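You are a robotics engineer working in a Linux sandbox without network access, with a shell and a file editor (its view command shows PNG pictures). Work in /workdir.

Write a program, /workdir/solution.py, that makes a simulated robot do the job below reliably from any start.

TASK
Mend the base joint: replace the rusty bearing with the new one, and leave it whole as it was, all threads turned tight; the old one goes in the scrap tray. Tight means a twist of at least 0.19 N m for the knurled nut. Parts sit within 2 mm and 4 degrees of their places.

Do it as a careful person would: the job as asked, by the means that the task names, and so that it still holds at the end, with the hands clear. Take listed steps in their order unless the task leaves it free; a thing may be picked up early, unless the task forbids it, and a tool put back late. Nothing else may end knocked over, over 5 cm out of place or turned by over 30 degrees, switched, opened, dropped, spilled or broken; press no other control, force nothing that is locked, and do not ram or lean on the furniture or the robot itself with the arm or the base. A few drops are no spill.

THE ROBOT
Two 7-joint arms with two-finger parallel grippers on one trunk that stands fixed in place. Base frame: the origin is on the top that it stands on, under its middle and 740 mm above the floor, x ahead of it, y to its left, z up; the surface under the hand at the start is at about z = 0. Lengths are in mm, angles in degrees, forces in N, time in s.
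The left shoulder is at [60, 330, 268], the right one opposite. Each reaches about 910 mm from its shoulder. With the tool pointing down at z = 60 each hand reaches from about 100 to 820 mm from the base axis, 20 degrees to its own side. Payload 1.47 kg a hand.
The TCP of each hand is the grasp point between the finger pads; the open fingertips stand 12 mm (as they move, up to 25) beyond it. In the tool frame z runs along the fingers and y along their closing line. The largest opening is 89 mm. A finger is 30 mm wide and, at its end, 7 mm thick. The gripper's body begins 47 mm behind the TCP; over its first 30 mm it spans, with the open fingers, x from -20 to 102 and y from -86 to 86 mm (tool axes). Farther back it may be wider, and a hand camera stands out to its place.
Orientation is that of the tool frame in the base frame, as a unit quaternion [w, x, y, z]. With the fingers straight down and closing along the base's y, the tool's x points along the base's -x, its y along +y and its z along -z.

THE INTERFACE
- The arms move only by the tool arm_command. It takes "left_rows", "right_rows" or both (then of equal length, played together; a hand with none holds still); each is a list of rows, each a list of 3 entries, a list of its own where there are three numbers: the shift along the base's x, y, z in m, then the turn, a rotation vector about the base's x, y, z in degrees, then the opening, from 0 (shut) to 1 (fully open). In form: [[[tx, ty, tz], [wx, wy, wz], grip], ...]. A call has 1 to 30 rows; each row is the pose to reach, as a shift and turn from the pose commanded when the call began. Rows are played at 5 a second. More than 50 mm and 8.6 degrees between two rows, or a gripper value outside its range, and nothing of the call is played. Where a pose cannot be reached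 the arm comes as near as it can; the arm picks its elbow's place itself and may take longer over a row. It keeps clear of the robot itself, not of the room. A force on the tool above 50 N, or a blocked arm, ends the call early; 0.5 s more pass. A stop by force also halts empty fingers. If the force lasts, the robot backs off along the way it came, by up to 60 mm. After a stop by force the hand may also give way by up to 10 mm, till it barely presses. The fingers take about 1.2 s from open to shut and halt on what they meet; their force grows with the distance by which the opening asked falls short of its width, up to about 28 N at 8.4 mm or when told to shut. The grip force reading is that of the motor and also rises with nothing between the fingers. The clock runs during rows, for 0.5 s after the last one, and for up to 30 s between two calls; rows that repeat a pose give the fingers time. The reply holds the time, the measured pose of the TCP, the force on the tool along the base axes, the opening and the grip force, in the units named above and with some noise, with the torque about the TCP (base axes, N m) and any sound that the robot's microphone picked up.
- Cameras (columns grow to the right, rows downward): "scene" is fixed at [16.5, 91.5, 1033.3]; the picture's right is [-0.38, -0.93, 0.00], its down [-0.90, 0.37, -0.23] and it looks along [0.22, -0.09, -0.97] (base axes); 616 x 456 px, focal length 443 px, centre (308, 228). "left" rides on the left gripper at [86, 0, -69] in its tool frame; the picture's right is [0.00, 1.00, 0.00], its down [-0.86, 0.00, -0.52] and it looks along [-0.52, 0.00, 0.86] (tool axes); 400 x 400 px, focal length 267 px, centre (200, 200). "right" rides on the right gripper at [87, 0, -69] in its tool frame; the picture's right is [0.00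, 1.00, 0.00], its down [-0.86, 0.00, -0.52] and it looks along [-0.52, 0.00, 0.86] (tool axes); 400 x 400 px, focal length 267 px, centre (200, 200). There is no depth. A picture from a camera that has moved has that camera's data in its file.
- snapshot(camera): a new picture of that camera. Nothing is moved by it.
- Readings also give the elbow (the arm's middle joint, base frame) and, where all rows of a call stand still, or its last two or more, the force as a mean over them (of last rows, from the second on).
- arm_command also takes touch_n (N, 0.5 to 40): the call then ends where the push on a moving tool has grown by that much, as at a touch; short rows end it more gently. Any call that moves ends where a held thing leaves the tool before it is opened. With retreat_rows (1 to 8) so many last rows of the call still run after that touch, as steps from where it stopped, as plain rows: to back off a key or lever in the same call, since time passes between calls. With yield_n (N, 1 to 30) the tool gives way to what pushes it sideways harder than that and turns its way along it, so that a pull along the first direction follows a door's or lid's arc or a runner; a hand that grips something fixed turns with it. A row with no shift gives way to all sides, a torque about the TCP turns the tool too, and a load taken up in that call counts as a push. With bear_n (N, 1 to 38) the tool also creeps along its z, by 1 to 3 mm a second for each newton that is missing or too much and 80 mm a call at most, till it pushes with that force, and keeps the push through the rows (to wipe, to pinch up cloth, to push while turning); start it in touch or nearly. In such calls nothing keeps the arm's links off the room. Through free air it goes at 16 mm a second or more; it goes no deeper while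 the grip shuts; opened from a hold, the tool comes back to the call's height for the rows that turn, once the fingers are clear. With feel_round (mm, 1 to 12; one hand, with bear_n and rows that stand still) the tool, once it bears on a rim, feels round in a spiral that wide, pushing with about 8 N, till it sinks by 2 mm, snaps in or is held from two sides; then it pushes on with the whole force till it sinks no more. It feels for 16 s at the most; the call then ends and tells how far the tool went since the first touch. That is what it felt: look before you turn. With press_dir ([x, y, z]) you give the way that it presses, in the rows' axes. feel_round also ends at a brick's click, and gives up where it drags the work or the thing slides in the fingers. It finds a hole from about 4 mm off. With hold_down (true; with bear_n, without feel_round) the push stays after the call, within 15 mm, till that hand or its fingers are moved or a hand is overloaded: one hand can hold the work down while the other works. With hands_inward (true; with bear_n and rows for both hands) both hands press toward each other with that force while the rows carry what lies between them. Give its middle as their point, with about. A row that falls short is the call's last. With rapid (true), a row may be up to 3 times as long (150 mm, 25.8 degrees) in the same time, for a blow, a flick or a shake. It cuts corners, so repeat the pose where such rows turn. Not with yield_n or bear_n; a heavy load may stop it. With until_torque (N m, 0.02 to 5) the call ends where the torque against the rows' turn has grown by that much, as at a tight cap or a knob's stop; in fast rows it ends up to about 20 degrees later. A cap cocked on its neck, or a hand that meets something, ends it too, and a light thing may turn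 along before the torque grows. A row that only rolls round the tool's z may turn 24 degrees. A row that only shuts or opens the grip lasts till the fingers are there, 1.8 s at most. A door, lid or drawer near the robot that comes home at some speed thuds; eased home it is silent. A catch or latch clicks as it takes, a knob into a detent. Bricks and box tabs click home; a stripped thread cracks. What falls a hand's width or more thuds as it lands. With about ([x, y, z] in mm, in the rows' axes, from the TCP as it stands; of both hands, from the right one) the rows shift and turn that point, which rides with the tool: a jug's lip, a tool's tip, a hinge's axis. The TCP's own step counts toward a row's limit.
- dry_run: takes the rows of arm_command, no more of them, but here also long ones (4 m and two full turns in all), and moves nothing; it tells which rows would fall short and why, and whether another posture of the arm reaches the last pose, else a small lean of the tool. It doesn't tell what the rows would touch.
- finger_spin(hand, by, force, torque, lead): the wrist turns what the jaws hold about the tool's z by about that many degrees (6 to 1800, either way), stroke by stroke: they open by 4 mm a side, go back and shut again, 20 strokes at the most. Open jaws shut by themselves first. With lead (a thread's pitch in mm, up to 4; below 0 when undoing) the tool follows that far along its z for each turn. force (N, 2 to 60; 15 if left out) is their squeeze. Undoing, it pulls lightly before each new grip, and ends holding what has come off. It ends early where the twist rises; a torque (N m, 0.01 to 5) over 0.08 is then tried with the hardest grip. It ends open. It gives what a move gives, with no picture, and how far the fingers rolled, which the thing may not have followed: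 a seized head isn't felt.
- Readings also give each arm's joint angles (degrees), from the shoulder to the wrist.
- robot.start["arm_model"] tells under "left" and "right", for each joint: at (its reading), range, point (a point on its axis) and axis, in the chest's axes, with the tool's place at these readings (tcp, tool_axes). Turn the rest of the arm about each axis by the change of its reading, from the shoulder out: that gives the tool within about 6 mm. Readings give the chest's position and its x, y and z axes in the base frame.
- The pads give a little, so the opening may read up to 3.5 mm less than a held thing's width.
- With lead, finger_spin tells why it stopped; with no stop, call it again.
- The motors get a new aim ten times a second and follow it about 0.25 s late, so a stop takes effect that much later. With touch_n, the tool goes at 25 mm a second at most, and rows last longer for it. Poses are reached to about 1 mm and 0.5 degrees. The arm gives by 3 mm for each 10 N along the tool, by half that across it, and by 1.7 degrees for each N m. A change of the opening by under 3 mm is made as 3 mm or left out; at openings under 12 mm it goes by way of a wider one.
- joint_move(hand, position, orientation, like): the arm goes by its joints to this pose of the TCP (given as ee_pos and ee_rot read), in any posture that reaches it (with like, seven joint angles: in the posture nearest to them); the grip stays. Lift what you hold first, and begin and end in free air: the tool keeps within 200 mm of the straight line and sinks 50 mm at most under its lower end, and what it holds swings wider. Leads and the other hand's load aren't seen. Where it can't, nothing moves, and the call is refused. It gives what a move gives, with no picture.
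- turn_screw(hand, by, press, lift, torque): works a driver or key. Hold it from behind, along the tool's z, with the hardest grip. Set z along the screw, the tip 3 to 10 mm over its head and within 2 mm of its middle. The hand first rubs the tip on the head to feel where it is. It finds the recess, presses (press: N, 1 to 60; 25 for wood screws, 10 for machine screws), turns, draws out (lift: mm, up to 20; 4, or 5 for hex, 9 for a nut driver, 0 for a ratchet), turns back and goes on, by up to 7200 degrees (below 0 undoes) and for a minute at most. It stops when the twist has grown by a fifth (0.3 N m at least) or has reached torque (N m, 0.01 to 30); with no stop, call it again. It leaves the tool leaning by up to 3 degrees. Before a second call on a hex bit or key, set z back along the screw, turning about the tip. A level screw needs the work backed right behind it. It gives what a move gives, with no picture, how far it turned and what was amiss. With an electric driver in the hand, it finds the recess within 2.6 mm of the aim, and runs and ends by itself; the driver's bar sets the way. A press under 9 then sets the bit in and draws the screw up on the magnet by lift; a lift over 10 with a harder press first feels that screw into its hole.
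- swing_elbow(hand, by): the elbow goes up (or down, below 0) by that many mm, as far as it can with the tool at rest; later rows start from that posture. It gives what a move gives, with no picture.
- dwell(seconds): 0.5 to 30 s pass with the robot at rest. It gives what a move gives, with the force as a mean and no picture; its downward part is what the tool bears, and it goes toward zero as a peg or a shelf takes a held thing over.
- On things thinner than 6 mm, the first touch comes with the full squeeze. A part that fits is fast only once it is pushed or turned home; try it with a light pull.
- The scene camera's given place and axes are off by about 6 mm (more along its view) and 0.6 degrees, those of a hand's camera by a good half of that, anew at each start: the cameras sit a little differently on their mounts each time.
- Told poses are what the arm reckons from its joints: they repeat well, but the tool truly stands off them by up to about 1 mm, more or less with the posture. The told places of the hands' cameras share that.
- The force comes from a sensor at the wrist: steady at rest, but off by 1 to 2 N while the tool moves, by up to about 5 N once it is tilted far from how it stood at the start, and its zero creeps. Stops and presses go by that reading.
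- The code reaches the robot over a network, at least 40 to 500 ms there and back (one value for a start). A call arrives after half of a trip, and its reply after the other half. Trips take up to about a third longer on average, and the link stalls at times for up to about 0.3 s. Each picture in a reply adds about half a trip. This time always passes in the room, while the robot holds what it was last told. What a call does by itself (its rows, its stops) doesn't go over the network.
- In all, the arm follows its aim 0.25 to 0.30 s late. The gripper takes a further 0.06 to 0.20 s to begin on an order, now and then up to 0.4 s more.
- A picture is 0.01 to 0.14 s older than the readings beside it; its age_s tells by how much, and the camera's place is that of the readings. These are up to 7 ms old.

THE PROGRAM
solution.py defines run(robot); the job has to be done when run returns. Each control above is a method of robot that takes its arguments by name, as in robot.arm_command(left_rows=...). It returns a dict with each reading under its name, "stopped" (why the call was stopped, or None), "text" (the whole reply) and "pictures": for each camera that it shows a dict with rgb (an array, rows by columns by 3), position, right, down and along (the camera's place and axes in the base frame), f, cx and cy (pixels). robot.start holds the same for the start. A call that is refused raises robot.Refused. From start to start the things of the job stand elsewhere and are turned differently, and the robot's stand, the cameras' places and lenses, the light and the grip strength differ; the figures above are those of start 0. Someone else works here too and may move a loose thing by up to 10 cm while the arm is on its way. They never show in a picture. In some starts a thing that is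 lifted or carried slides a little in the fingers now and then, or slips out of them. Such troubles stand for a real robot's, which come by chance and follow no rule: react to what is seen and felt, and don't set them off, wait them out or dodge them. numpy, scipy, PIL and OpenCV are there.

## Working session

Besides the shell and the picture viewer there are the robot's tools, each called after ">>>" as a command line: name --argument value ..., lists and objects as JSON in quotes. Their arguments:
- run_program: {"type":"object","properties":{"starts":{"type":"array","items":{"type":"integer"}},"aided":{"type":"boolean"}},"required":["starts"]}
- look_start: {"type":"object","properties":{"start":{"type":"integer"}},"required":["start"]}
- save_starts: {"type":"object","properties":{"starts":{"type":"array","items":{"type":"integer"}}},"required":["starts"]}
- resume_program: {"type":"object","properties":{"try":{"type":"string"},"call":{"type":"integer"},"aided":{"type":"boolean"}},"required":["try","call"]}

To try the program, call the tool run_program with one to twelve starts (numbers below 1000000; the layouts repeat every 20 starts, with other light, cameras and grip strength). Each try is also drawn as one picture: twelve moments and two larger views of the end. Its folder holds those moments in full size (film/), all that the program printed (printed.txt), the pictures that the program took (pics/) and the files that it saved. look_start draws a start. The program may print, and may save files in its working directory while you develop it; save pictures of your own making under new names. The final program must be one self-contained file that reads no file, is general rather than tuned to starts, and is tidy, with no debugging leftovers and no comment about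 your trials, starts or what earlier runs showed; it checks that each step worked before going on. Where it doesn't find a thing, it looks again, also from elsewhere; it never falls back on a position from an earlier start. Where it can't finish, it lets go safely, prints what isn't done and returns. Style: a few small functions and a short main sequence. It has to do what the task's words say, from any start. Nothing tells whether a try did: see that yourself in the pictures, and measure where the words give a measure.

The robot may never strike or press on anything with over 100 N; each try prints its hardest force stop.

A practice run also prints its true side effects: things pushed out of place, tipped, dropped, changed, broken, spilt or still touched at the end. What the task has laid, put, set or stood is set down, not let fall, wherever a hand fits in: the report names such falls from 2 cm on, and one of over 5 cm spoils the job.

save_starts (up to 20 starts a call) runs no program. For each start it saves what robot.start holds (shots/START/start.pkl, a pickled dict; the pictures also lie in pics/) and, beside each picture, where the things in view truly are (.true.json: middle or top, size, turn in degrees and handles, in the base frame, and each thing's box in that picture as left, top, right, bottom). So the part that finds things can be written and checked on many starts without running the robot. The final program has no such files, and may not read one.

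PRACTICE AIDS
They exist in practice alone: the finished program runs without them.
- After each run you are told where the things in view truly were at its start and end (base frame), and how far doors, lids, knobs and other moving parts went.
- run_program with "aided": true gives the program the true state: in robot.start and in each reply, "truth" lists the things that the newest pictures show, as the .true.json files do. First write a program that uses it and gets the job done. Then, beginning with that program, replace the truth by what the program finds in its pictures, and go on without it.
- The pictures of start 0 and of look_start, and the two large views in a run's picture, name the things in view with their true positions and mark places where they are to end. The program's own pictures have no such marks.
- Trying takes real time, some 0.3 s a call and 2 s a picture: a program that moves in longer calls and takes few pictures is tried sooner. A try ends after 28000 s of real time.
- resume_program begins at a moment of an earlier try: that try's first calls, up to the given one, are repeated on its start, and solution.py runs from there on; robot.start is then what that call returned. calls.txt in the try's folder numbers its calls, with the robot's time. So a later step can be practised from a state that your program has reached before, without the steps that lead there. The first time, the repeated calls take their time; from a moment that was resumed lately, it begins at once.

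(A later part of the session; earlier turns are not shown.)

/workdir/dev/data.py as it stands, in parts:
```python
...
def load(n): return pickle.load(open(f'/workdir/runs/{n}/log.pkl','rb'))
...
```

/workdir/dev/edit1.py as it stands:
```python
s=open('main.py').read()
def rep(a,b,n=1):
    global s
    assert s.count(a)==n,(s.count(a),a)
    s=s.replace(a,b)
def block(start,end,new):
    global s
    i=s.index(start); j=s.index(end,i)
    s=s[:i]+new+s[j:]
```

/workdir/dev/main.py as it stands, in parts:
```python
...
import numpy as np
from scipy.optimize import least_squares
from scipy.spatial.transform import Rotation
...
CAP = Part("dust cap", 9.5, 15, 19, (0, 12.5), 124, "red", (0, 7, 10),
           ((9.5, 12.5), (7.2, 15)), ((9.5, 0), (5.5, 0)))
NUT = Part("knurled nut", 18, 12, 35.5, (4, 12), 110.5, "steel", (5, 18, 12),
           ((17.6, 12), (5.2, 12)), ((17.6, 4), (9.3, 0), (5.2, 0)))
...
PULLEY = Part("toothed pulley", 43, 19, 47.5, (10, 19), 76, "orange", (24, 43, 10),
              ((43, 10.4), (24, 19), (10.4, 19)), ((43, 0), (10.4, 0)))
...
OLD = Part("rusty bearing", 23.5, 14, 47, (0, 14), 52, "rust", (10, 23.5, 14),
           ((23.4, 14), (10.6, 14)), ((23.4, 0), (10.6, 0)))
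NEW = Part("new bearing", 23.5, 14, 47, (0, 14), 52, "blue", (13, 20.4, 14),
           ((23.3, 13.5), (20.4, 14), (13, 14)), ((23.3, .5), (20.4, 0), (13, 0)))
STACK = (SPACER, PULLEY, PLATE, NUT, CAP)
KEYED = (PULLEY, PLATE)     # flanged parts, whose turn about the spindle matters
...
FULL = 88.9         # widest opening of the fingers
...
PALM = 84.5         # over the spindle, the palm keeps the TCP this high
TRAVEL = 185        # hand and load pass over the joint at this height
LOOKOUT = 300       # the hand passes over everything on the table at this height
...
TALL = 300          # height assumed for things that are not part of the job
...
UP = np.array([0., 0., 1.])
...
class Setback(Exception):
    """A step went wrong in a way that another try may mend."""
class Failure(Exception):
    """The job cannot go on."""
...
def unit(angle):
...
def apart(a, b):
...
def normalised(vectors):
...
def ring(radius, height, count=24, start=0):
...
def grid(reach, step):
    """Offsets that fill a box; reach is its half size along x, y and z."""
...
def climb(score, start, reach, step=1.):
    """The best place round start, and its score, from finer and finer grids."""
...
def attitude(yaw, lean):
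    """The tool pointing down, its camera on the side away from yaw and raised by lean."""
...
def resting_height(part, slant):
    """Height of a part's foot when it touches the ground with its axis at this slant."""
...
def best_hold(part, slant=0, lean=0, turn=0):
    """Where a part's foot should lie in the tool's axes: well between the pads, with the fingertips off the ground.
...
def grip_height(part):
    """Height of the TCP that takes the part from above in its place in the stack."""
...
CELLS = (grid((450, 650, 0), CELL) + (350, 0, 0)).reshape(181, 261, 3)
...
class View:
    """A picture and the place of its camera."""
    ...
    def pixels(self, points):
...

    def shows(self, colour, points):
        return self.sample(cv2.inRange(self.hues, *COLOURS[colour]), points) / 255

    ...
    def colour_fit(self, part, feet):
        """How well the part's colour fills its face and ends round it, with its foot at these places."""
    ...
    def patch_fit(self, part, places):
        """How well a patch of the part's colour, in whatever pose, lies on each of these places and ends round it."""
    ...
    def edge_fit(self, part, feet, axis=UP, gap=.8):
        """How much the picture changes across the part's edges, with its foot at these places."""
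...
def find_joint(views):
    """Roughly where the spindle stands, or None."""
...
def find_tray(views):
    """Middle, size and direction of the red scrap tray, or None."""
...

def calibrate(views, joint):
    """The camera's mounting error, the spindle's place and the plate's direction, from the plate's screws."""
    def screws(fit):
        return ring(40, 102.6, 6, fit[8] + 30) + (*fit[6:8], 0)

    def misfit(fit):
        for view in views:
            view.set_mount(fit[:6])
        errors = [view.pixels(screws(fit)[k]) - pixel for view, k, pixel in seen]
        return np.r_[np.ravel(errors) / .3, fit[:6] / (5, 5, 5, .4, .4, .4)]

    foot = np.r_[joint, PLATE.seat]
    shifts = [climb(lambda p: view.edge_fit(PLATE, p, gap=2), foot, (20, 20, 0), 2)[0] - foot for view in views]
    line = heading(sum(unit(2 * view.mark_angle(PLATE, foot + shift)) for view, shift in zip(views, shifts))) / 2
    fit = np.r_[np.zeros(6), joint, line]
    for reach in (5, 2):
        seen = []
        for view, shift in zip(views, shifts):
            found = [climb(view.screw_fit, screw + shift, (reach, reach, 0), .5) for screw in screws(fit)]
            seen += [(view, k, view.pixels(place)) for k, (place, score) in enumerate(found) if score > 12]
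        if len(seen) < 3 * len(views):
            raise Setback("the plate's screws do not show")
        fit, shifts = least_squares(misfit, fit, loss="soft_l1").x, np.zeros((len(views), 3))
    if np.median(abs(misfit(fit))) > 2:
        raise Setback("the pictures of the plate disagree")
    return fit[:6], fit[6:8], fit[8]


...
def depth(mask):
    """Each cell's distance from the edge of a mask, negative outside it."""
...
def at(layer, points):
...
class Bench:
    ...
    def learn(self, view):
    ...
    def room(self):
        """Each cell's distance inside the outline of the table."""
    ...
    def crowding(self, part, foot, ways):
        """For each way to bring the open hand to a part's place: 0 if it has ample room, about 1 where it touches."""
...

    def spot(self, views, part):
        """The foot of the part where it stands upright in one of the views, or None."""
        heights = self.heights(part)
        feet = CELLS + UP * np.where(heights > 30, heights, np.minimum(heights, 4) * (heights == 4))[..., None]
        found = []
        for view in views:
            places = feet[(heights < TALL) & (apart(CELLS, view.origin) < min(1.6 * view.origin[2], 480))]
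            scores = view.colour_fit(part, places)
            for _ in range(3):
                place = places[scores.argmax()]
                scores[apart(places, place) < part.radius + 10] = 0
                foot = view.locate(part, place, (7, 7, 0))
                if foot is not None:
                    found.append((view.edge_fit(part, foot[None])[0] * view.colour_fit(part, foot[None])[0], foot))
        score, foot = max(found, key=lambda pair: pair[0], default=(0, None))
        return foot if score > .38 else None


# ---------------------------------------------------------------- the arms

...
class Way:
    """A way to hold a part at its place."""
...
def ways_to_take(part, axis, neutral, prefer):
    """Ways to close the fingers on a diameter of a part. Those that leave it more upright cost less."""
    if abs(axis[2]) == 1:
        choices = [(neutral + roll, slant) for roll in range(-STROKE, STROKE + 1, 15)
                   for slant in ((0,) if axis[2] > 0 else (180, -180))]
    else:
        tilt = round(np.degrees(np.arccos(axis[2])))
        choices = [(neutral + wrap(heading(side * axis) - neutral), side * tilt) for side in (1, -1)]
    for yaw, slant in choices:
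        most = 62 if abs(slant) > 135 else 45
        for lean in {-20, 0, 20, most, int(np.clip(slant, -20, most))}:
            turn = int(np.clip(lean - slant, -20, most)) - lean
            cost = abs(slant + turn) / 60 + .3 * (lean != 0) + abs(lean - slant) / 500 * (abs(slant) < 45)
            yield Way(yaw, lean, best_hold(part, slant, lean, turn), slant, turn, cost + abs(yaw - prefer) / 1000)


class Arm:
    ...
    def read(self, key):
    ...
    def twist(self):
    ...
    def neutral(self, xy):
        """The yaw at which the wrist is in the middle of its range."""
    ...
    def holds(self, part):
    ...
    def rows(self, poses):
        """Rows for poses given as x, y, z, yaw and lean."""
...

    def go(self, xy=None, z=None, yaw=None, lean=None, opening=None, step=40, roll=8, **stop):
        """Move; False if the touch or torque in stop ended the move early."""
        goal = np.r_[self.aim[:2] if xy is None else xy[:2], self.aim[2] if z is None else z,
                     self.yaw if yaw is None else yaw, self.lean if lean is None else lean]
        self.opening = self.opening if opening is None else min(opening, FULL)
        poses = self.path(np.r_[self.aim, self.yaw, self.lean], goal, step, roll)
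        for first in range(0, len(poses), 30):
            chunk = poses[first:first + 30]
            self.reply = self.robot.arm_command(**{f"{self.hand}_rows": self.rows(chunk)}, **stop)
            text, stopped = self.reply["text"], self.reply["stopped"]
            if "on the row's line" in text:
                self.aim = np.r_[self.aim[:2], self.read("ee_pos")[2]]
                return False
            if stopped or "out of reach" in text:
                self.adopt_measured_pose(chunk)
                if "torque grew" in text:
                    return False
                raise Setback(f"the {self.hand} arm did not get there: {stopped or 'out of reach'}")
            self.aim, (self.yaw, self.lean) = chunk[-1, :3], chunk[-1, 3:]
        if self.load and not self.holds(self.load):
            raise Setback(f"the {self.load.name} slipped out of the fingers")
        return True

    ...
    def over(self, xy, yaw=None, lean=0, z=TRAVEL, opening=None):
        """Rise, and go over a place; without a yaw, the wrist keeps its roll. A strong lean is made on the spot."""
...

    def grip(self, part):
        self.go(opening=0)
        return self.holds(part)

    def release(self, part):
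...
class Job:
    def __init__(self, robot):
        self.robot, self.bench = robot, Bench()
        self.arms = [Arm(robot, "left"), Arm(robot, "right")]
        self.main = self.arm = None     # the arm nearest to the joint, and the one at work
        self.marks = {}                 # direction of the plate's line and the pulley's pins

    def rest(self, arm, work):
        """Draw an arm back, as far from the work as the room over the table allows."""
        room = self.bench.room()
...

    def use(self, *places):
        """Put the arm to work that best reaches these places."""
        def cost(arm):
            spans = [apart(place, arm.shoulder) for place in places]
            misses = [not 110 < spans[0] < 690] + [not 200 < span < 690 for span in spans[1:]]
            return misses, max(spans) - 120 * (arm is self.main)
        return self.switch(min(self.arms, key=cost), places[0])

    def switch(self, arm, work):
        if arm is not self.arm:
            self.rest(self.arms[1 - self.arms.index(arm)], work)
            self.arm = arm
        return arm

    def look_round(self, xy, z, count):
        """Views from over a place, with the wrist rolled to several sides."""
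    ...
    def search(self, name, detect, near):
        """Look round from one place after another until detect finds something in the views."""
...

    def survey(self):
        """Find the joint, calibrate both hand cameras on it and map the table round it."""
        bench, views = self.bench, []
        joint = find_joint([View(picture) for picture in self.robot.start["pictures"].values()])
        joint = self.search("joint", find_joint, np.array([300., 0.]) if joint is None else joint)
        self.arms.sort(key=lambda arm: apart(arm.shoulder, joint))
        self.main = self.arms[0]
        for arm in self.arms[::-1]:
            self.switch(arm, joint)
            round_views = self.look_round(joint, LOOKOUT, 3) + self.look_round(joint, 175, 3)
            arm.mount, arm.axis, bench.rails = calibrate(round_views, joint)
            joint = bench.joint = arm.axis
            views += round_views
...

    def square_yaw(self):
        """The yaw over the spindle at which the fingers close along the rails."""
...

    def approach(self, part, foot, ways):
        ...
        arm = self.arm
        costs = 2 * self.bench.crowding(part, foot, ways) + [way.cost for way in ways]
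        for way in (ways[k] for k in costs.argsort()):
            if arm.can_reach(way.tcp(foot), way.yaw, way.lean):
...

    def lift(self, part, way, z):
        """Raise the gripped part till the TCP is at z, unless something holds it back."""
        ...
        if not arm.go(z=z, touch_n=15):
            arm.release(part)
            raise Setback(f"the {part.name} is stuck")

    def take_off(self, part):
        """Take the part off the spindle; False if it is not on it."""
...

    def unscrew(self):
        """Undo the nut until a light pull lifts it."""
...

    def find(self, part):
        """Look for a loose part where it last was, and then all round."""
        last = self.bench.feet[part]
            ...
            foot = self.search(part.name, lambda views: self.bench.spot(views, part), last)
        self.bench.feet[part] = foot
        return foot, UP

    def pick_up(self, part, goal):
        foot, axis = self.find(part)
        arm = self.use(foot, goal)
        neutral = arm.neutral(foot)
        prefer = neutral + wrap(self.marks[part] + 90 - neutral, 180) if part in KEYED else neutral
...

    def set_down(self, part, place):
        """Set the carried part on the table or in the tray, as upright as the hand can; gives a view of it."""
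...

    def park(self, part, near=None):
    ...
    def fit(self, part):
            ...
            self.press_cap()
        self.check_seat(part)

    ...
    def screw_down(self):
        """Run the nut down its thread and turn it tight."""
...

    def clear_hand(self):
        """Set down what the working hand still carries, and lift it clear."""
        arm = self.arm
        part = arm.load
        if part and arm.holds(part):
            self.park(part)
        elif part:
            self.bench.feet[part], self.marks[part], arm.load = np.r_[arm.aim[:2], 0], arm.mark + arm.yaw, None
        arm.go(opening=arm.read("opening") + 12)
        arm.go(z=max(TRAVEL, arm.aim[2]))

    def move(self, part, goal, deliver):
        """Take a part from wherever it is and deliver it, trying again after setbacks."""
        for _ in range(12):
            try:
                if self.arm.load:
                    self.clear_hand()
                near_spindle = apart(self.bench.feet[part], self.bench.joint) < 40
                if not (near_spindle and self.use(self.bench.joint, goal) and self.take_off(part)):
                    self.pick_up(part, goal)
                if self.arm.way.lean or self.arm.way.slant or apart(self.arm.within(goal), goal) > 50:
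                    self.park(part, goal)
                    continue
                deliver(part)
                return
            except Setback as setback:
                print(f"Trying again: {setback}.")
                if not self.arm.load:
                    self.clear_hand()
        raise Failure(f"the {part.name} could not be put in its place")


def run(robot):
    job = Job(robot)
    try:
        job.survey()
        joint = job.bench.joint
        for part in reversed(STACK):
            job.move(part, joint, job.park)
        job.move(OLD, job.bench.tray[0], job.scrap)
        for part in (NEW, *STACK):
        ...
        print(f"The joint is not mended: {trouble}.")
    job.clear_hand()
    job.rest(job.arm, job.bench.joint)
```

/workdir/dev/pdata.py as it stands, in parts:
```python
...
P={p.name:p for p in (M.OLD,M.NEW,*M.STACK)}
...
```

```bash
cd /workdir/dev && cat > e.py <<'E'
exec(open('edit1.py').read())
rep("from scipy.optimize import least_squares","from scipy.optimize import least_squares, minimize")
rep('''    def shows(self, colour''','''    def sees(self, points):
        within = abs(self.pixels(points) - (self.picture["cx"], self.picture["cy"])) < self.picture["cy"] - 15
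        return within.all(-1) & (apart(points, self.origin) < 470)

    def shows(self, colour''')
rep('''def calibrate(''','''def find_pose(views, part, place):
    """The foot and the axis of a part that lies anyhow at about this place, or None."""
    def sharpness(middles, axis, gap=.8):
        return np.mean([view.edge_fit(part, middles - axis * part.height / 2, axis, gap) for view in views], 0)

    def refine(middle, axis):
        fit = minimize(lambda pose: -sharpness(pose[None, :3], normalised(pose[3:]))[0], np.zeros(6),
                       method="Nelder-Mead", options={"xatol": .1, "fatol": .001, "initial_simplex":
                                                      np.r_[middle, axis * part.radius] + 1.5 * np.eye(7, 6)})
        return -fit.fun, fit.x[:3], normalised(fit.x[3:])

    guesses = []
    for tilt in (0, 15, 30) + (55, 90) * (place[2] < 5) + (160, 180) * (part in (NUT, CAP)):
        for axis in ring(unit(tilt)[1], unit(tilt)[0], 1 + int(23 * unit(tilt)[1])):
            middles = place + UP * (resting_height(part, tilt) + axis[2] * part.height / 2) + grid((10, 10, 4), 2)
            scores = sharpness(middles, axis, 1.5)
            guesses.append((scores.max(), middles[scores.argmax()], axis))
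    guesses.sort(key=lambda guess: -guess[0])
    score, middle, axis = max((refine(*guess[1:]) for guess in guesses[:8]), key=lambda fit: fit[0])
    if apart(axis, UP) * part.radius < 2.5:
        axis = UP * np.sign(axis[2])
    return (middle - axis * part.height / 2, axis) if score > .53 else None


def calibrate(''')
block("    def spot(","# ---------------------------------------------------------------- the arms",'''    def patches(self, views, part):
        """Places on the table and on what stands there, and how much each looks to bear the part."""
        heights = self.heights(part, unknown=0)
        places = (CELLS + UP * heights[..., None])[(heights < TALL) & (self.room() > 0)]
        total, count = np.zeros(len(places)), np.ones(len(places))
        for view in views:
            seen = view.sees(places)
            if seen.any():
                total[seen] += view.patch_fit(part, places[seen])
                count += seen
        return places, total / count


''')
rep('''            cost = abs(slant + turn) / 60 + .3 * (lean != 0) + abs(lean - slant) / 500 * (abs(slant) < 45)
            yield Way(yaw, lean, best_hold(part, slant, lean, turn), slant, turn, cost + abs(yaw - prefer) / 1000)
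''','''            cost = abs(slant + turn) / 60 + .3 * (lean != slant) + abs(lean) / 500 + abs(yaw - prefer) / 1000
            yield Way(yaw, lean, best_hold(part, slant, lean, turn), slant, turn, cost)
''')
rep('''    def grip(self, part):''','''    def untangle(self):
        """If leaning has left the arm in an odd posture, rise and bring it back to the usual one."""
        if self.lean <= 20 and abs(self.read("joint angles")[6] - self.yaw + self.neutral(self.aim)) < 50:
            return
        rise = np.linspace(0, max(LOOKOUT - self.aim[2], 0) / 1000, 9)
        self.command([[[0, 0, z], [0, 0, 0], self.opening / FULL] for z in rise])
        self.aim = np.r_[self.within(self.aim), LOOKOUT + 80]
        self.yaw, self.lean = self.neutral(self.aim), 0
        self.reply = self.robot.joint_move(
            hand=self.hand, position=self.aim.tolist(), like=[180 - self.yaw, -20, 0, 70, 0, 90, 0],
            orientation=np.roll(attitude(self.yaw, 0).as_quat(), 1).tolist())

    def grip(self, part):''')
rep('''    def go(self,''','''    def command(self, rows, **stop):
        self.reply = self.robot.arm_command(**{f"{self.hand}_rows": rows}, **stop)

    def go(self,''')
rep('''            self.reply = self.robot.arm_command(**{f"{self.hand}_rows": self.rows(chunk)}, **stop)
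''','''            self.command(self.rows(chunk), **stop)
''')
rep('''        self.reply = self.robot.arm_command(
            **{f"{self.hand}_rows": [[[0, 0, 0], np.clip(-self.twist(), -4, 4).tolist(), self.opening / FULL]]})
''','''        self.command([[[0, 0, 0], np.clip(-self.twist(), -4, 4).tolist(), self.opening / FULL]])
''')
rep('''                raise Setback(f"the {self.hand} arm did not get there: {stopped or 'out of reach'}")
''','''                raise Setback(f"the {self.hand} arm did not get there ({stopped or 'out of reach'})")
''')
rep('''        self.marks = {}                 # direction of the plate's line and the pulley's pins
''','''        self.marks = {}                 # direction of the plate's line and the pulley's pins
        self.astray = set()             # parts that may not stand upright where they were last seen
        self.examined = []              # where the part that is wanted has been looked for closely
''')
block("    def use(","    def switch(",'''    def use(self, *places):
        """Put the arm to work that best reaches these places."""
        def cost(arm):
            spans = [apart(place, arm.shoulder) for place in places]
            misses = [not nearest < span < 690 or apart(place, arm.shoulder * (1, -1)) < 230
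                      for place, span, nearest in zip(places, spans, (110, 200))]
            return arm.axis is None, misses, max(spans) - 120 * (arm is self.main)
        return self.switch(min(self.arms, key=cost), places[0])

''')
block("    def survey(","    def square_yaw(",'''    def examine(self, part, views):
        """Look closely at the likeliest places in the views; gives the part's foot and axis, or None."""
        bench = self.bench
        places, scores = bench.patches(views, part)
        scores *= np.where(at(depth(bench.heights(part, unknown=0) == 0), places) > 15, 1, .35)
        for _ in range(3):
            odds = scores * .3 ** sum(apart(places, place) < part.radius + 15 for place in self.examined)
            if odds.max() < .04:
                break
            place = places[odds.argmax()]
            self.examined.append(place)
            self.use(place)
            close = [view for view in self.look_round(place, 220, 4) if view.sees(place)]
            nearby, fits = bench.patches(close, part)
            fits *= apart(nearby, place) < 40
            place = nearby[(fits > .8 * fits.max()) & (nearby[:, 2] == nearby[fits.argmax(), 2])]
            pose = find_pose(close, part, place.mean(0)) if fits.max() > .1 else None
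            if pose:
                return pose

    def find(self, part):
        """The foot and the axis of a part: as it was left or, if it has gone astray, from a search."""
        foot, axis = self.bench.feet.get(part, self.bench.joint), UP
        if part in self.astray:
            foot, axis = self.search(part.name, lambda views: self.examine(part, views), foot)
        self.bench.feet[part] = foot
        return foot, axis

    def calibrate_arm(self, arm):
        """Calibrate an arm's camera on the joint, from a high and a low round of views."""
        bench = self.bench
        self.switch(arm, bench.joint)
        for offset in grid((15, 15, 0), 15)[4::2, :2]:
            try:
                views = [view for z in (LOOKOUT, 175) for view in self.look_round(bench.joint + offset, z, 3)]
                arm.mount, arm.axis, bench.rails = calibrate(views, bench.joint)
            except Setback as setback:
                print(f"Trying again: {setback}.")
                continue
            bench.joint = arm.axis
            return views
        if arm is self.main:
            raise Failure("the joint cannot be measured")
        return []

    def survey(self):
        """Find the joint, the tray and the new bearing, and map the table round them."""
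        bench = self.bench
        joint = find_joint([View(picture) for picture in self.robot.start["pictures"].values()])
        bench.joint = self.search("joint", find_joint, np.array([300., 0.]) if joint is None else joint)
        other, self.main = sorted(self.arms, key=lambda arm: -apart(arm.shoulder, bench.joint))
        views = self.calibrate_arm(other) + self.calibrate_arm(self.main)
        for view in views:
            bench.learn(view)
        bench.feet = {part: np.r_[bench.joint, part.seat] for part in (OLD, *STACK)}
        self.marks = {part: bench.rails for part in KEYED}
        bench.tray = find_tray(views) or self.search("scrap tray", find_tray, bench.joint)
        self.astray = {NEW}
        if self.find(NEW)[1][2] == 1:
            self.astray, self.examined = set(), []

''')
rep('''        costs = 2 * self.bench.crowding(part, foot, ways) + [way.cost for way in ways]
''','''        stretched_wrist = [way.lean > 20 and abs(way.yaw - arm.neutral(foot)) < 60 for way in ways]
        costs = 2 * self.bench.crowding(part, foot, ways) + [way.cost for way in ways] + stretched_wrist
''')
rep('''            raise Setback(f"the {part.name} is stuck")
''','''            raise Setback(f"the {part.name} is stuck")
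        self.examined = []
''')
block("    def take_off(","    def unscrew(",'''    def take_off(self, part, foot, goal):
        """Take a part off the spindle."""
        arm, hold = self.use(foot, goal), grip_height(part) - part.seat
        z = max(PALM, foot[2] + best_hold(part)[2])
        arm.over(arm.axis + foot[:2] - self.bench.joint, self.square_yaw(), opening=part.width + 16)
        arm.go(z=z, touch_n=6)
        if arm.aim[2] > z + 5 or not arm.grip(part):
            raise Setback(f"the fingers missed the {part.name}")
        hold = (arm.aim[2] - foot[2]) * UP
        if part is NUT:
            self.unscrew()
        self.lift(part, Way(arm.yaw, 0, hold), TRAVEL)

''')
rep("        arm, hold = self.use(foot, goal), grip_height(part) - part.seat\n","        arm = self.use(foot, goal)\n")
block('''    def find(self, part):
        """Look for a loose''','''    def pick_up(''','')
rep('''    def pick_up(self, part, goal):
        foot, axis = self.find(part)
''','''    def pick_up(self, part, foot, axis, goal):
        """Take a loose part, however it lies."""
''')
rep('''        self.bench.feet[part] = foot
        return view
''','''        self.bench.feet[part] = foot
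        self.astray.discard(part)
        return view
''')
rep('''        arm.release(part)
        if part is NUT:
            self.screw_down()''','''        arm.release(part)
        if part is NUT:
            self.screw_down()''')
block("    def clear_hand(","def run(",'''    def clear_hand(self):
        """After a setback: set down what the working hand still carries, or else open it."""
        arm, part = self.arm, self.arm.load
        if part and arm.holds(part):
            arm.untangle()
            self.park(part)
            return
        if part:
            self.bench.feet[part], self.marks[part], arm.load = np.r_[arm.aim[:2], 0], arm.mark + arm.yaw, None
        arm.go(opening=arm.read("opening") + 12)
        arm.untangle()

    def move(self, part, goal, deliver):
        """Take a part from wherever it is and deliver it, trying again after setbacks."""
        for _ in range(12):
            try:
                if part in self.astray:
                    self.clear_hand()
                foot, axis = self.find(part)
                if apart(foot, self.bench.joint) < 9:
                    self.take_off(part, foot, goal)
                else:
                    self.pick_up(part, foot, axis, goal)
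                arm = self.arm
                if not (arm.way.lean or arm.way.slant or apart(arm.within(goal), goal) > 50):
                    deliver(part)
                    return
                self.park(part, goal)
                arm.untangle()
            except Setback as setback:
                print(f"Trying again: {setback}.")
                self.astray.add(part)
        raise Failure(f"the {part.name} could not be put in its place")

    def withdraw(self):
        """Let go of everything and draw the working arm back."""
        for _ in range(3):
            try:
                self.clear_hand()
                self.rest(self.arm, self.arm.aim)
                return
            except Setback as setback:
                print(f"Trying again: {setback}.")


''')
rep('''    job.clear_hand()
    job.rest(job.arm, job.bench.joint)
''','''    job.withdraw()
''')
open('main.py','w').write(s)
E
python e.py
cat > t_thr.py <<'E'
from pdata import *
from main import *
import collections
R=collections.defaultdict(list)
for run in ['018_start1','018_start2','018_start4','018_start14']:
    for l in load(run):
        tag,name=l['tag'].split(':'); 
        if not name: continue
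        part=P[name]; t=[t for t in l['truth'] or [] if t['name']==name]
        if not t or t[0]['tilt']>2: continue
        v=View(l['pic'],l['mount']); foot=np.array(t[0]['centre'])-UP*(12 if part is PULLEY else part.height/2)
        kind=tag.split('/')[0]
        if kind in('pick_up','set_down'):
            f,s=climb(lambda f:v.edge_fit(part,f),foot+(3,-2,0),(10,10,0)); R[kind,name].append((s,v.colour_fit(part,f[None])[0],apart(f,foot)))
        if kind=='fit':
            e=l['pos']-l['below']*UP; f,s=climb(lambda f:v.edge_fit(part,f),e,(0,0,12),.5); R[kind,name].append((s,f[2]-e[2],f[2]-foot[2]))
        if kind in('check_seat','take_off'):
            f,s=climb(lambda f:v.edge_fit(part,f),np.r_[l['axis'],part.seat+4],(0,0,6),.5); R['seat',name].append((s,v.shows(part.colour,f+ring(np.mean(part.face[:2]),part.face[2])[None]).mean(),f[2]-part.seat))
np.set_printoptions(precision=2,suppress=True)
for k in sorted(R): a=np.array(R[k]); print(k,len(a),a.min(0),a.max(0))
E
python t_thr.py
```

```text
('fit', 'brass spacer') 2 [ 0.71 -0.89 -0.21] [ 0.72 -0.28  0.2 ]
('fit', 'dust cap') 1 [0.59 0.06 0.46] [0.59 0.06 0.46]
('fit', 'knurled nut') 2 [0.73 0.61 0.01] [0.75 1.67 0.77]
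('fit', 'new bearing') 2 [ 0.76 -1.06 -0.31] [0.77 0.72 0.27]
('fit', 'toothed pulley') 2 [ 0.61 -0.28 -0.16] [ 0.64 -0.06  0.26]
('fit', 'turntable plate') 2 [ 0.73  0.72 -0.15] [0.74 1.56 1.18]
('pick_up', 'brass spacer') 4 [0.74 1.   0.25] [0.8  1.   1.14]
('pick_up', 'dust cap') 1 [0.73 1.   0.63] [0.73 1.   0.63]
('pick_up', 'knurled nut') 3 [0.69 1.   0.46] [0.72 1.   1.2 ]
('pick_up', 'new bearing') 2 [0.74 1.   0.56] [0.8  1.   1.24]
('pick_up', 'toothed pulley') 2 [0.71 1.   0.87] [0.71 1.   0.9 ]
('pick_up', 'turntable plate') 2 [0.81 0.92 0.47] [0.84 1.   0.9 ]
('seat', 'brass spacer') 5 [ 0.6   0.65 -1.5 ] [0.67 0.79 0.17]
('seat', 'dust cap') 5 [0.57 1.   0.56] [0.62 1.   1.17]
('seat', 'knurled nut') 5 [ 0.56  0.96 -0.22] [0.6 1.  2. ]
('seat', 'new bearing') 2 [0.72 0.77 0.28] [0.74 0.78 1.  ]
('seat', 'rusty bearing') 3 [ 0.5   0.79 -0.11] [0.54 0.87 0.17]
('seat', 'toothed pulley') 6 [ 0.58  0.96 -0.61] [0.64 0.96 0.44]
('seat', 'turntable plate') 6 [ 0.7   0.72 -0.39] [0.77 0.86 0.33]
('set_down', 'brass spacer') 3 [0.73 0.99 0.44] [0.82 1.   1.24]
('set_down', 'dust cap') 4 [0.66 1.   0.67] [0.74 1.   0.94]
('set_down', 'knurled nut') 5 [0.67 1.   0.31] [0.8  1.   1.97]
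('set_down', 'rusty bearing') 2 [0.63 1.   0.4 ] [0.63 1.   0.6 ]
('set_down', 'toothed pulley') 3 [0.71 1.   0.68] [0.73 1.   0.8 ]
('set_down', 'turntable plate') 4 [0.84 0.79 0.4 ] [0.86 1.   0.87]
```

```bash
cd /workdir; ls; ls dev; wc -l dev/main.py; cat dev/mk.sh; cat dev/tail.py
```

```text
dev
pics
runs
shots
solution.py
start0
aided.py
ba.pkl
ba.py
ba2.py
base.py
cal.pkl
cal2.pkl
col.py
data.py
e.py
edit1.py
fitp.py
ls_log.py
main.py
main_v1.py
mk.sh
mont.py
pdata.py
rh.py
t1.py
t_cal.py
t_cand.py
t_false.py
t_fit.py
t_hand.py
t_joint.py
t_m.py
t_map.py
t_part.py
t_poses.py
t_reach.py
t_thr.py
tail.py
v0.py
vision.py
998 dev/main.py
#!/bin/sh
cd /workdir/dev && cat main.py "${@:-tail.py}" > ../solution.py && python -c "import ast;ast.parse(open('../solution.py').read())"


# ---- development logging
_run = run
def run(robot):
    import sys, pickle, traceback, inspect
    np.set_printoptions(precision=1, suppress=True, linewidth=200)
    real = sys.stdout; sys.stdout = open("out.txt", "w", buffering=1); LOG = []; T = {}
    def who(k=2):
        return "/".join(f.function for f in inspect.stack()[k:k + 4] if f.function not in ("run", "_run", "move", "w", "<lambda>", "go", "look"))
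    def partname():
        for f in inspect.stack():
            if f.function == "move": return f.frame.f_locals["part"].name
        return ""
    look0, go0, reach0 = Arm.look, Arm.go, Arm.can_reach
    def look(self):
        v = look0(self); tr = self.reply.get("truth")
        LOG.append(dict(tag=who() + ":" + partname(), hand=self.hand, pic=v.picture, truth=tr, pos=self.read("ee_pos"), yaw=self.yaw, lean=self.lean, mount=self.mount, axis=self.axis, below=self.way.hold[2] if self.way else 0, opening=float(self.read("opening")), time=self.reply["time"]))
        t = [t for t in tr or [] if t["name"] == partname()]
        print(f"   look#{len(LOG) - 1} {LOG[-1]['tag']} at {self.read('ee_pos')}", *( [t[0]["centre"], "yaw", t[0]["yaw"], "tilt", t[0]["tilt"]] if t else []))
        return v
    def go(self, *a, **k):
        err = None
        try: r = go0(self, *a, **k)
        except Setback as e: err = r = e
        heard = [l for l in self.reply["text"].split("\n") if l.startswith("heard") or "out of reach" in l]
        if err or heard or "touch_n" in k or "until_torque" in k or k.get("opening") == 0 or "screw" in who():
            print(f"   go {self.reply['time']:.0f} {self.hand[0]} {who()} {k.get('touch_n', '')} -> {r} pos {self.read('ee_pos')} d {(self.read('ee_pos') - self.aim)[:2]} yaw {self.yaw - self.neutral(self.aim):.0f} F {self.read('ft_force')} T {self.read('torque')[2]:.2f} open {self.read('opening')} {' '.join(heard)[:200]}")
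        if err: raise err
        return r
    def can_reach(self, *a):
        r = reach0(self, *a)
        if not r: print("   dry no", a[0], round(a[1] - self.neutral(a[0])), a[2])
        return r
    Arm.look, Arm.go, Arm.can_reach = look, go, can_reach
    def wrapm(name):
        f = getattr(Job, name)
        def w(self, *a):
            T["job"] = self
            print(f"{name} {[getattr(x, 'name', getattr(x, '__name__', x)) for x in a]} t={self.arm.reply['time'] if self.arm else 0}")
            r = f(self, *a)
            if name == "survey": print("  ", [(a.hand, a.mount, a.axis) for a in self.arms], self.bench.rails, self.bench.tray, self.bench.feet[NEW])
            if name == "find": print("   found", r)
            return r
        setattr(Job, name, w)
    for n in ("survey", "move", "search", "find", "set_down", "clear_hand"): wrapm(n)
    try: _run(robot)
    except Exception: traceback.print_exc(file=sys.stdout)
    finally:
        pickle.dump(LOG, open("log.pkl", "wb")); sys.stdout.close(); sys.stdout = real
        print("".join(l for l in open("out.txt") if l.startswith(("Try", "The j", "Trace")))[-900:])
```

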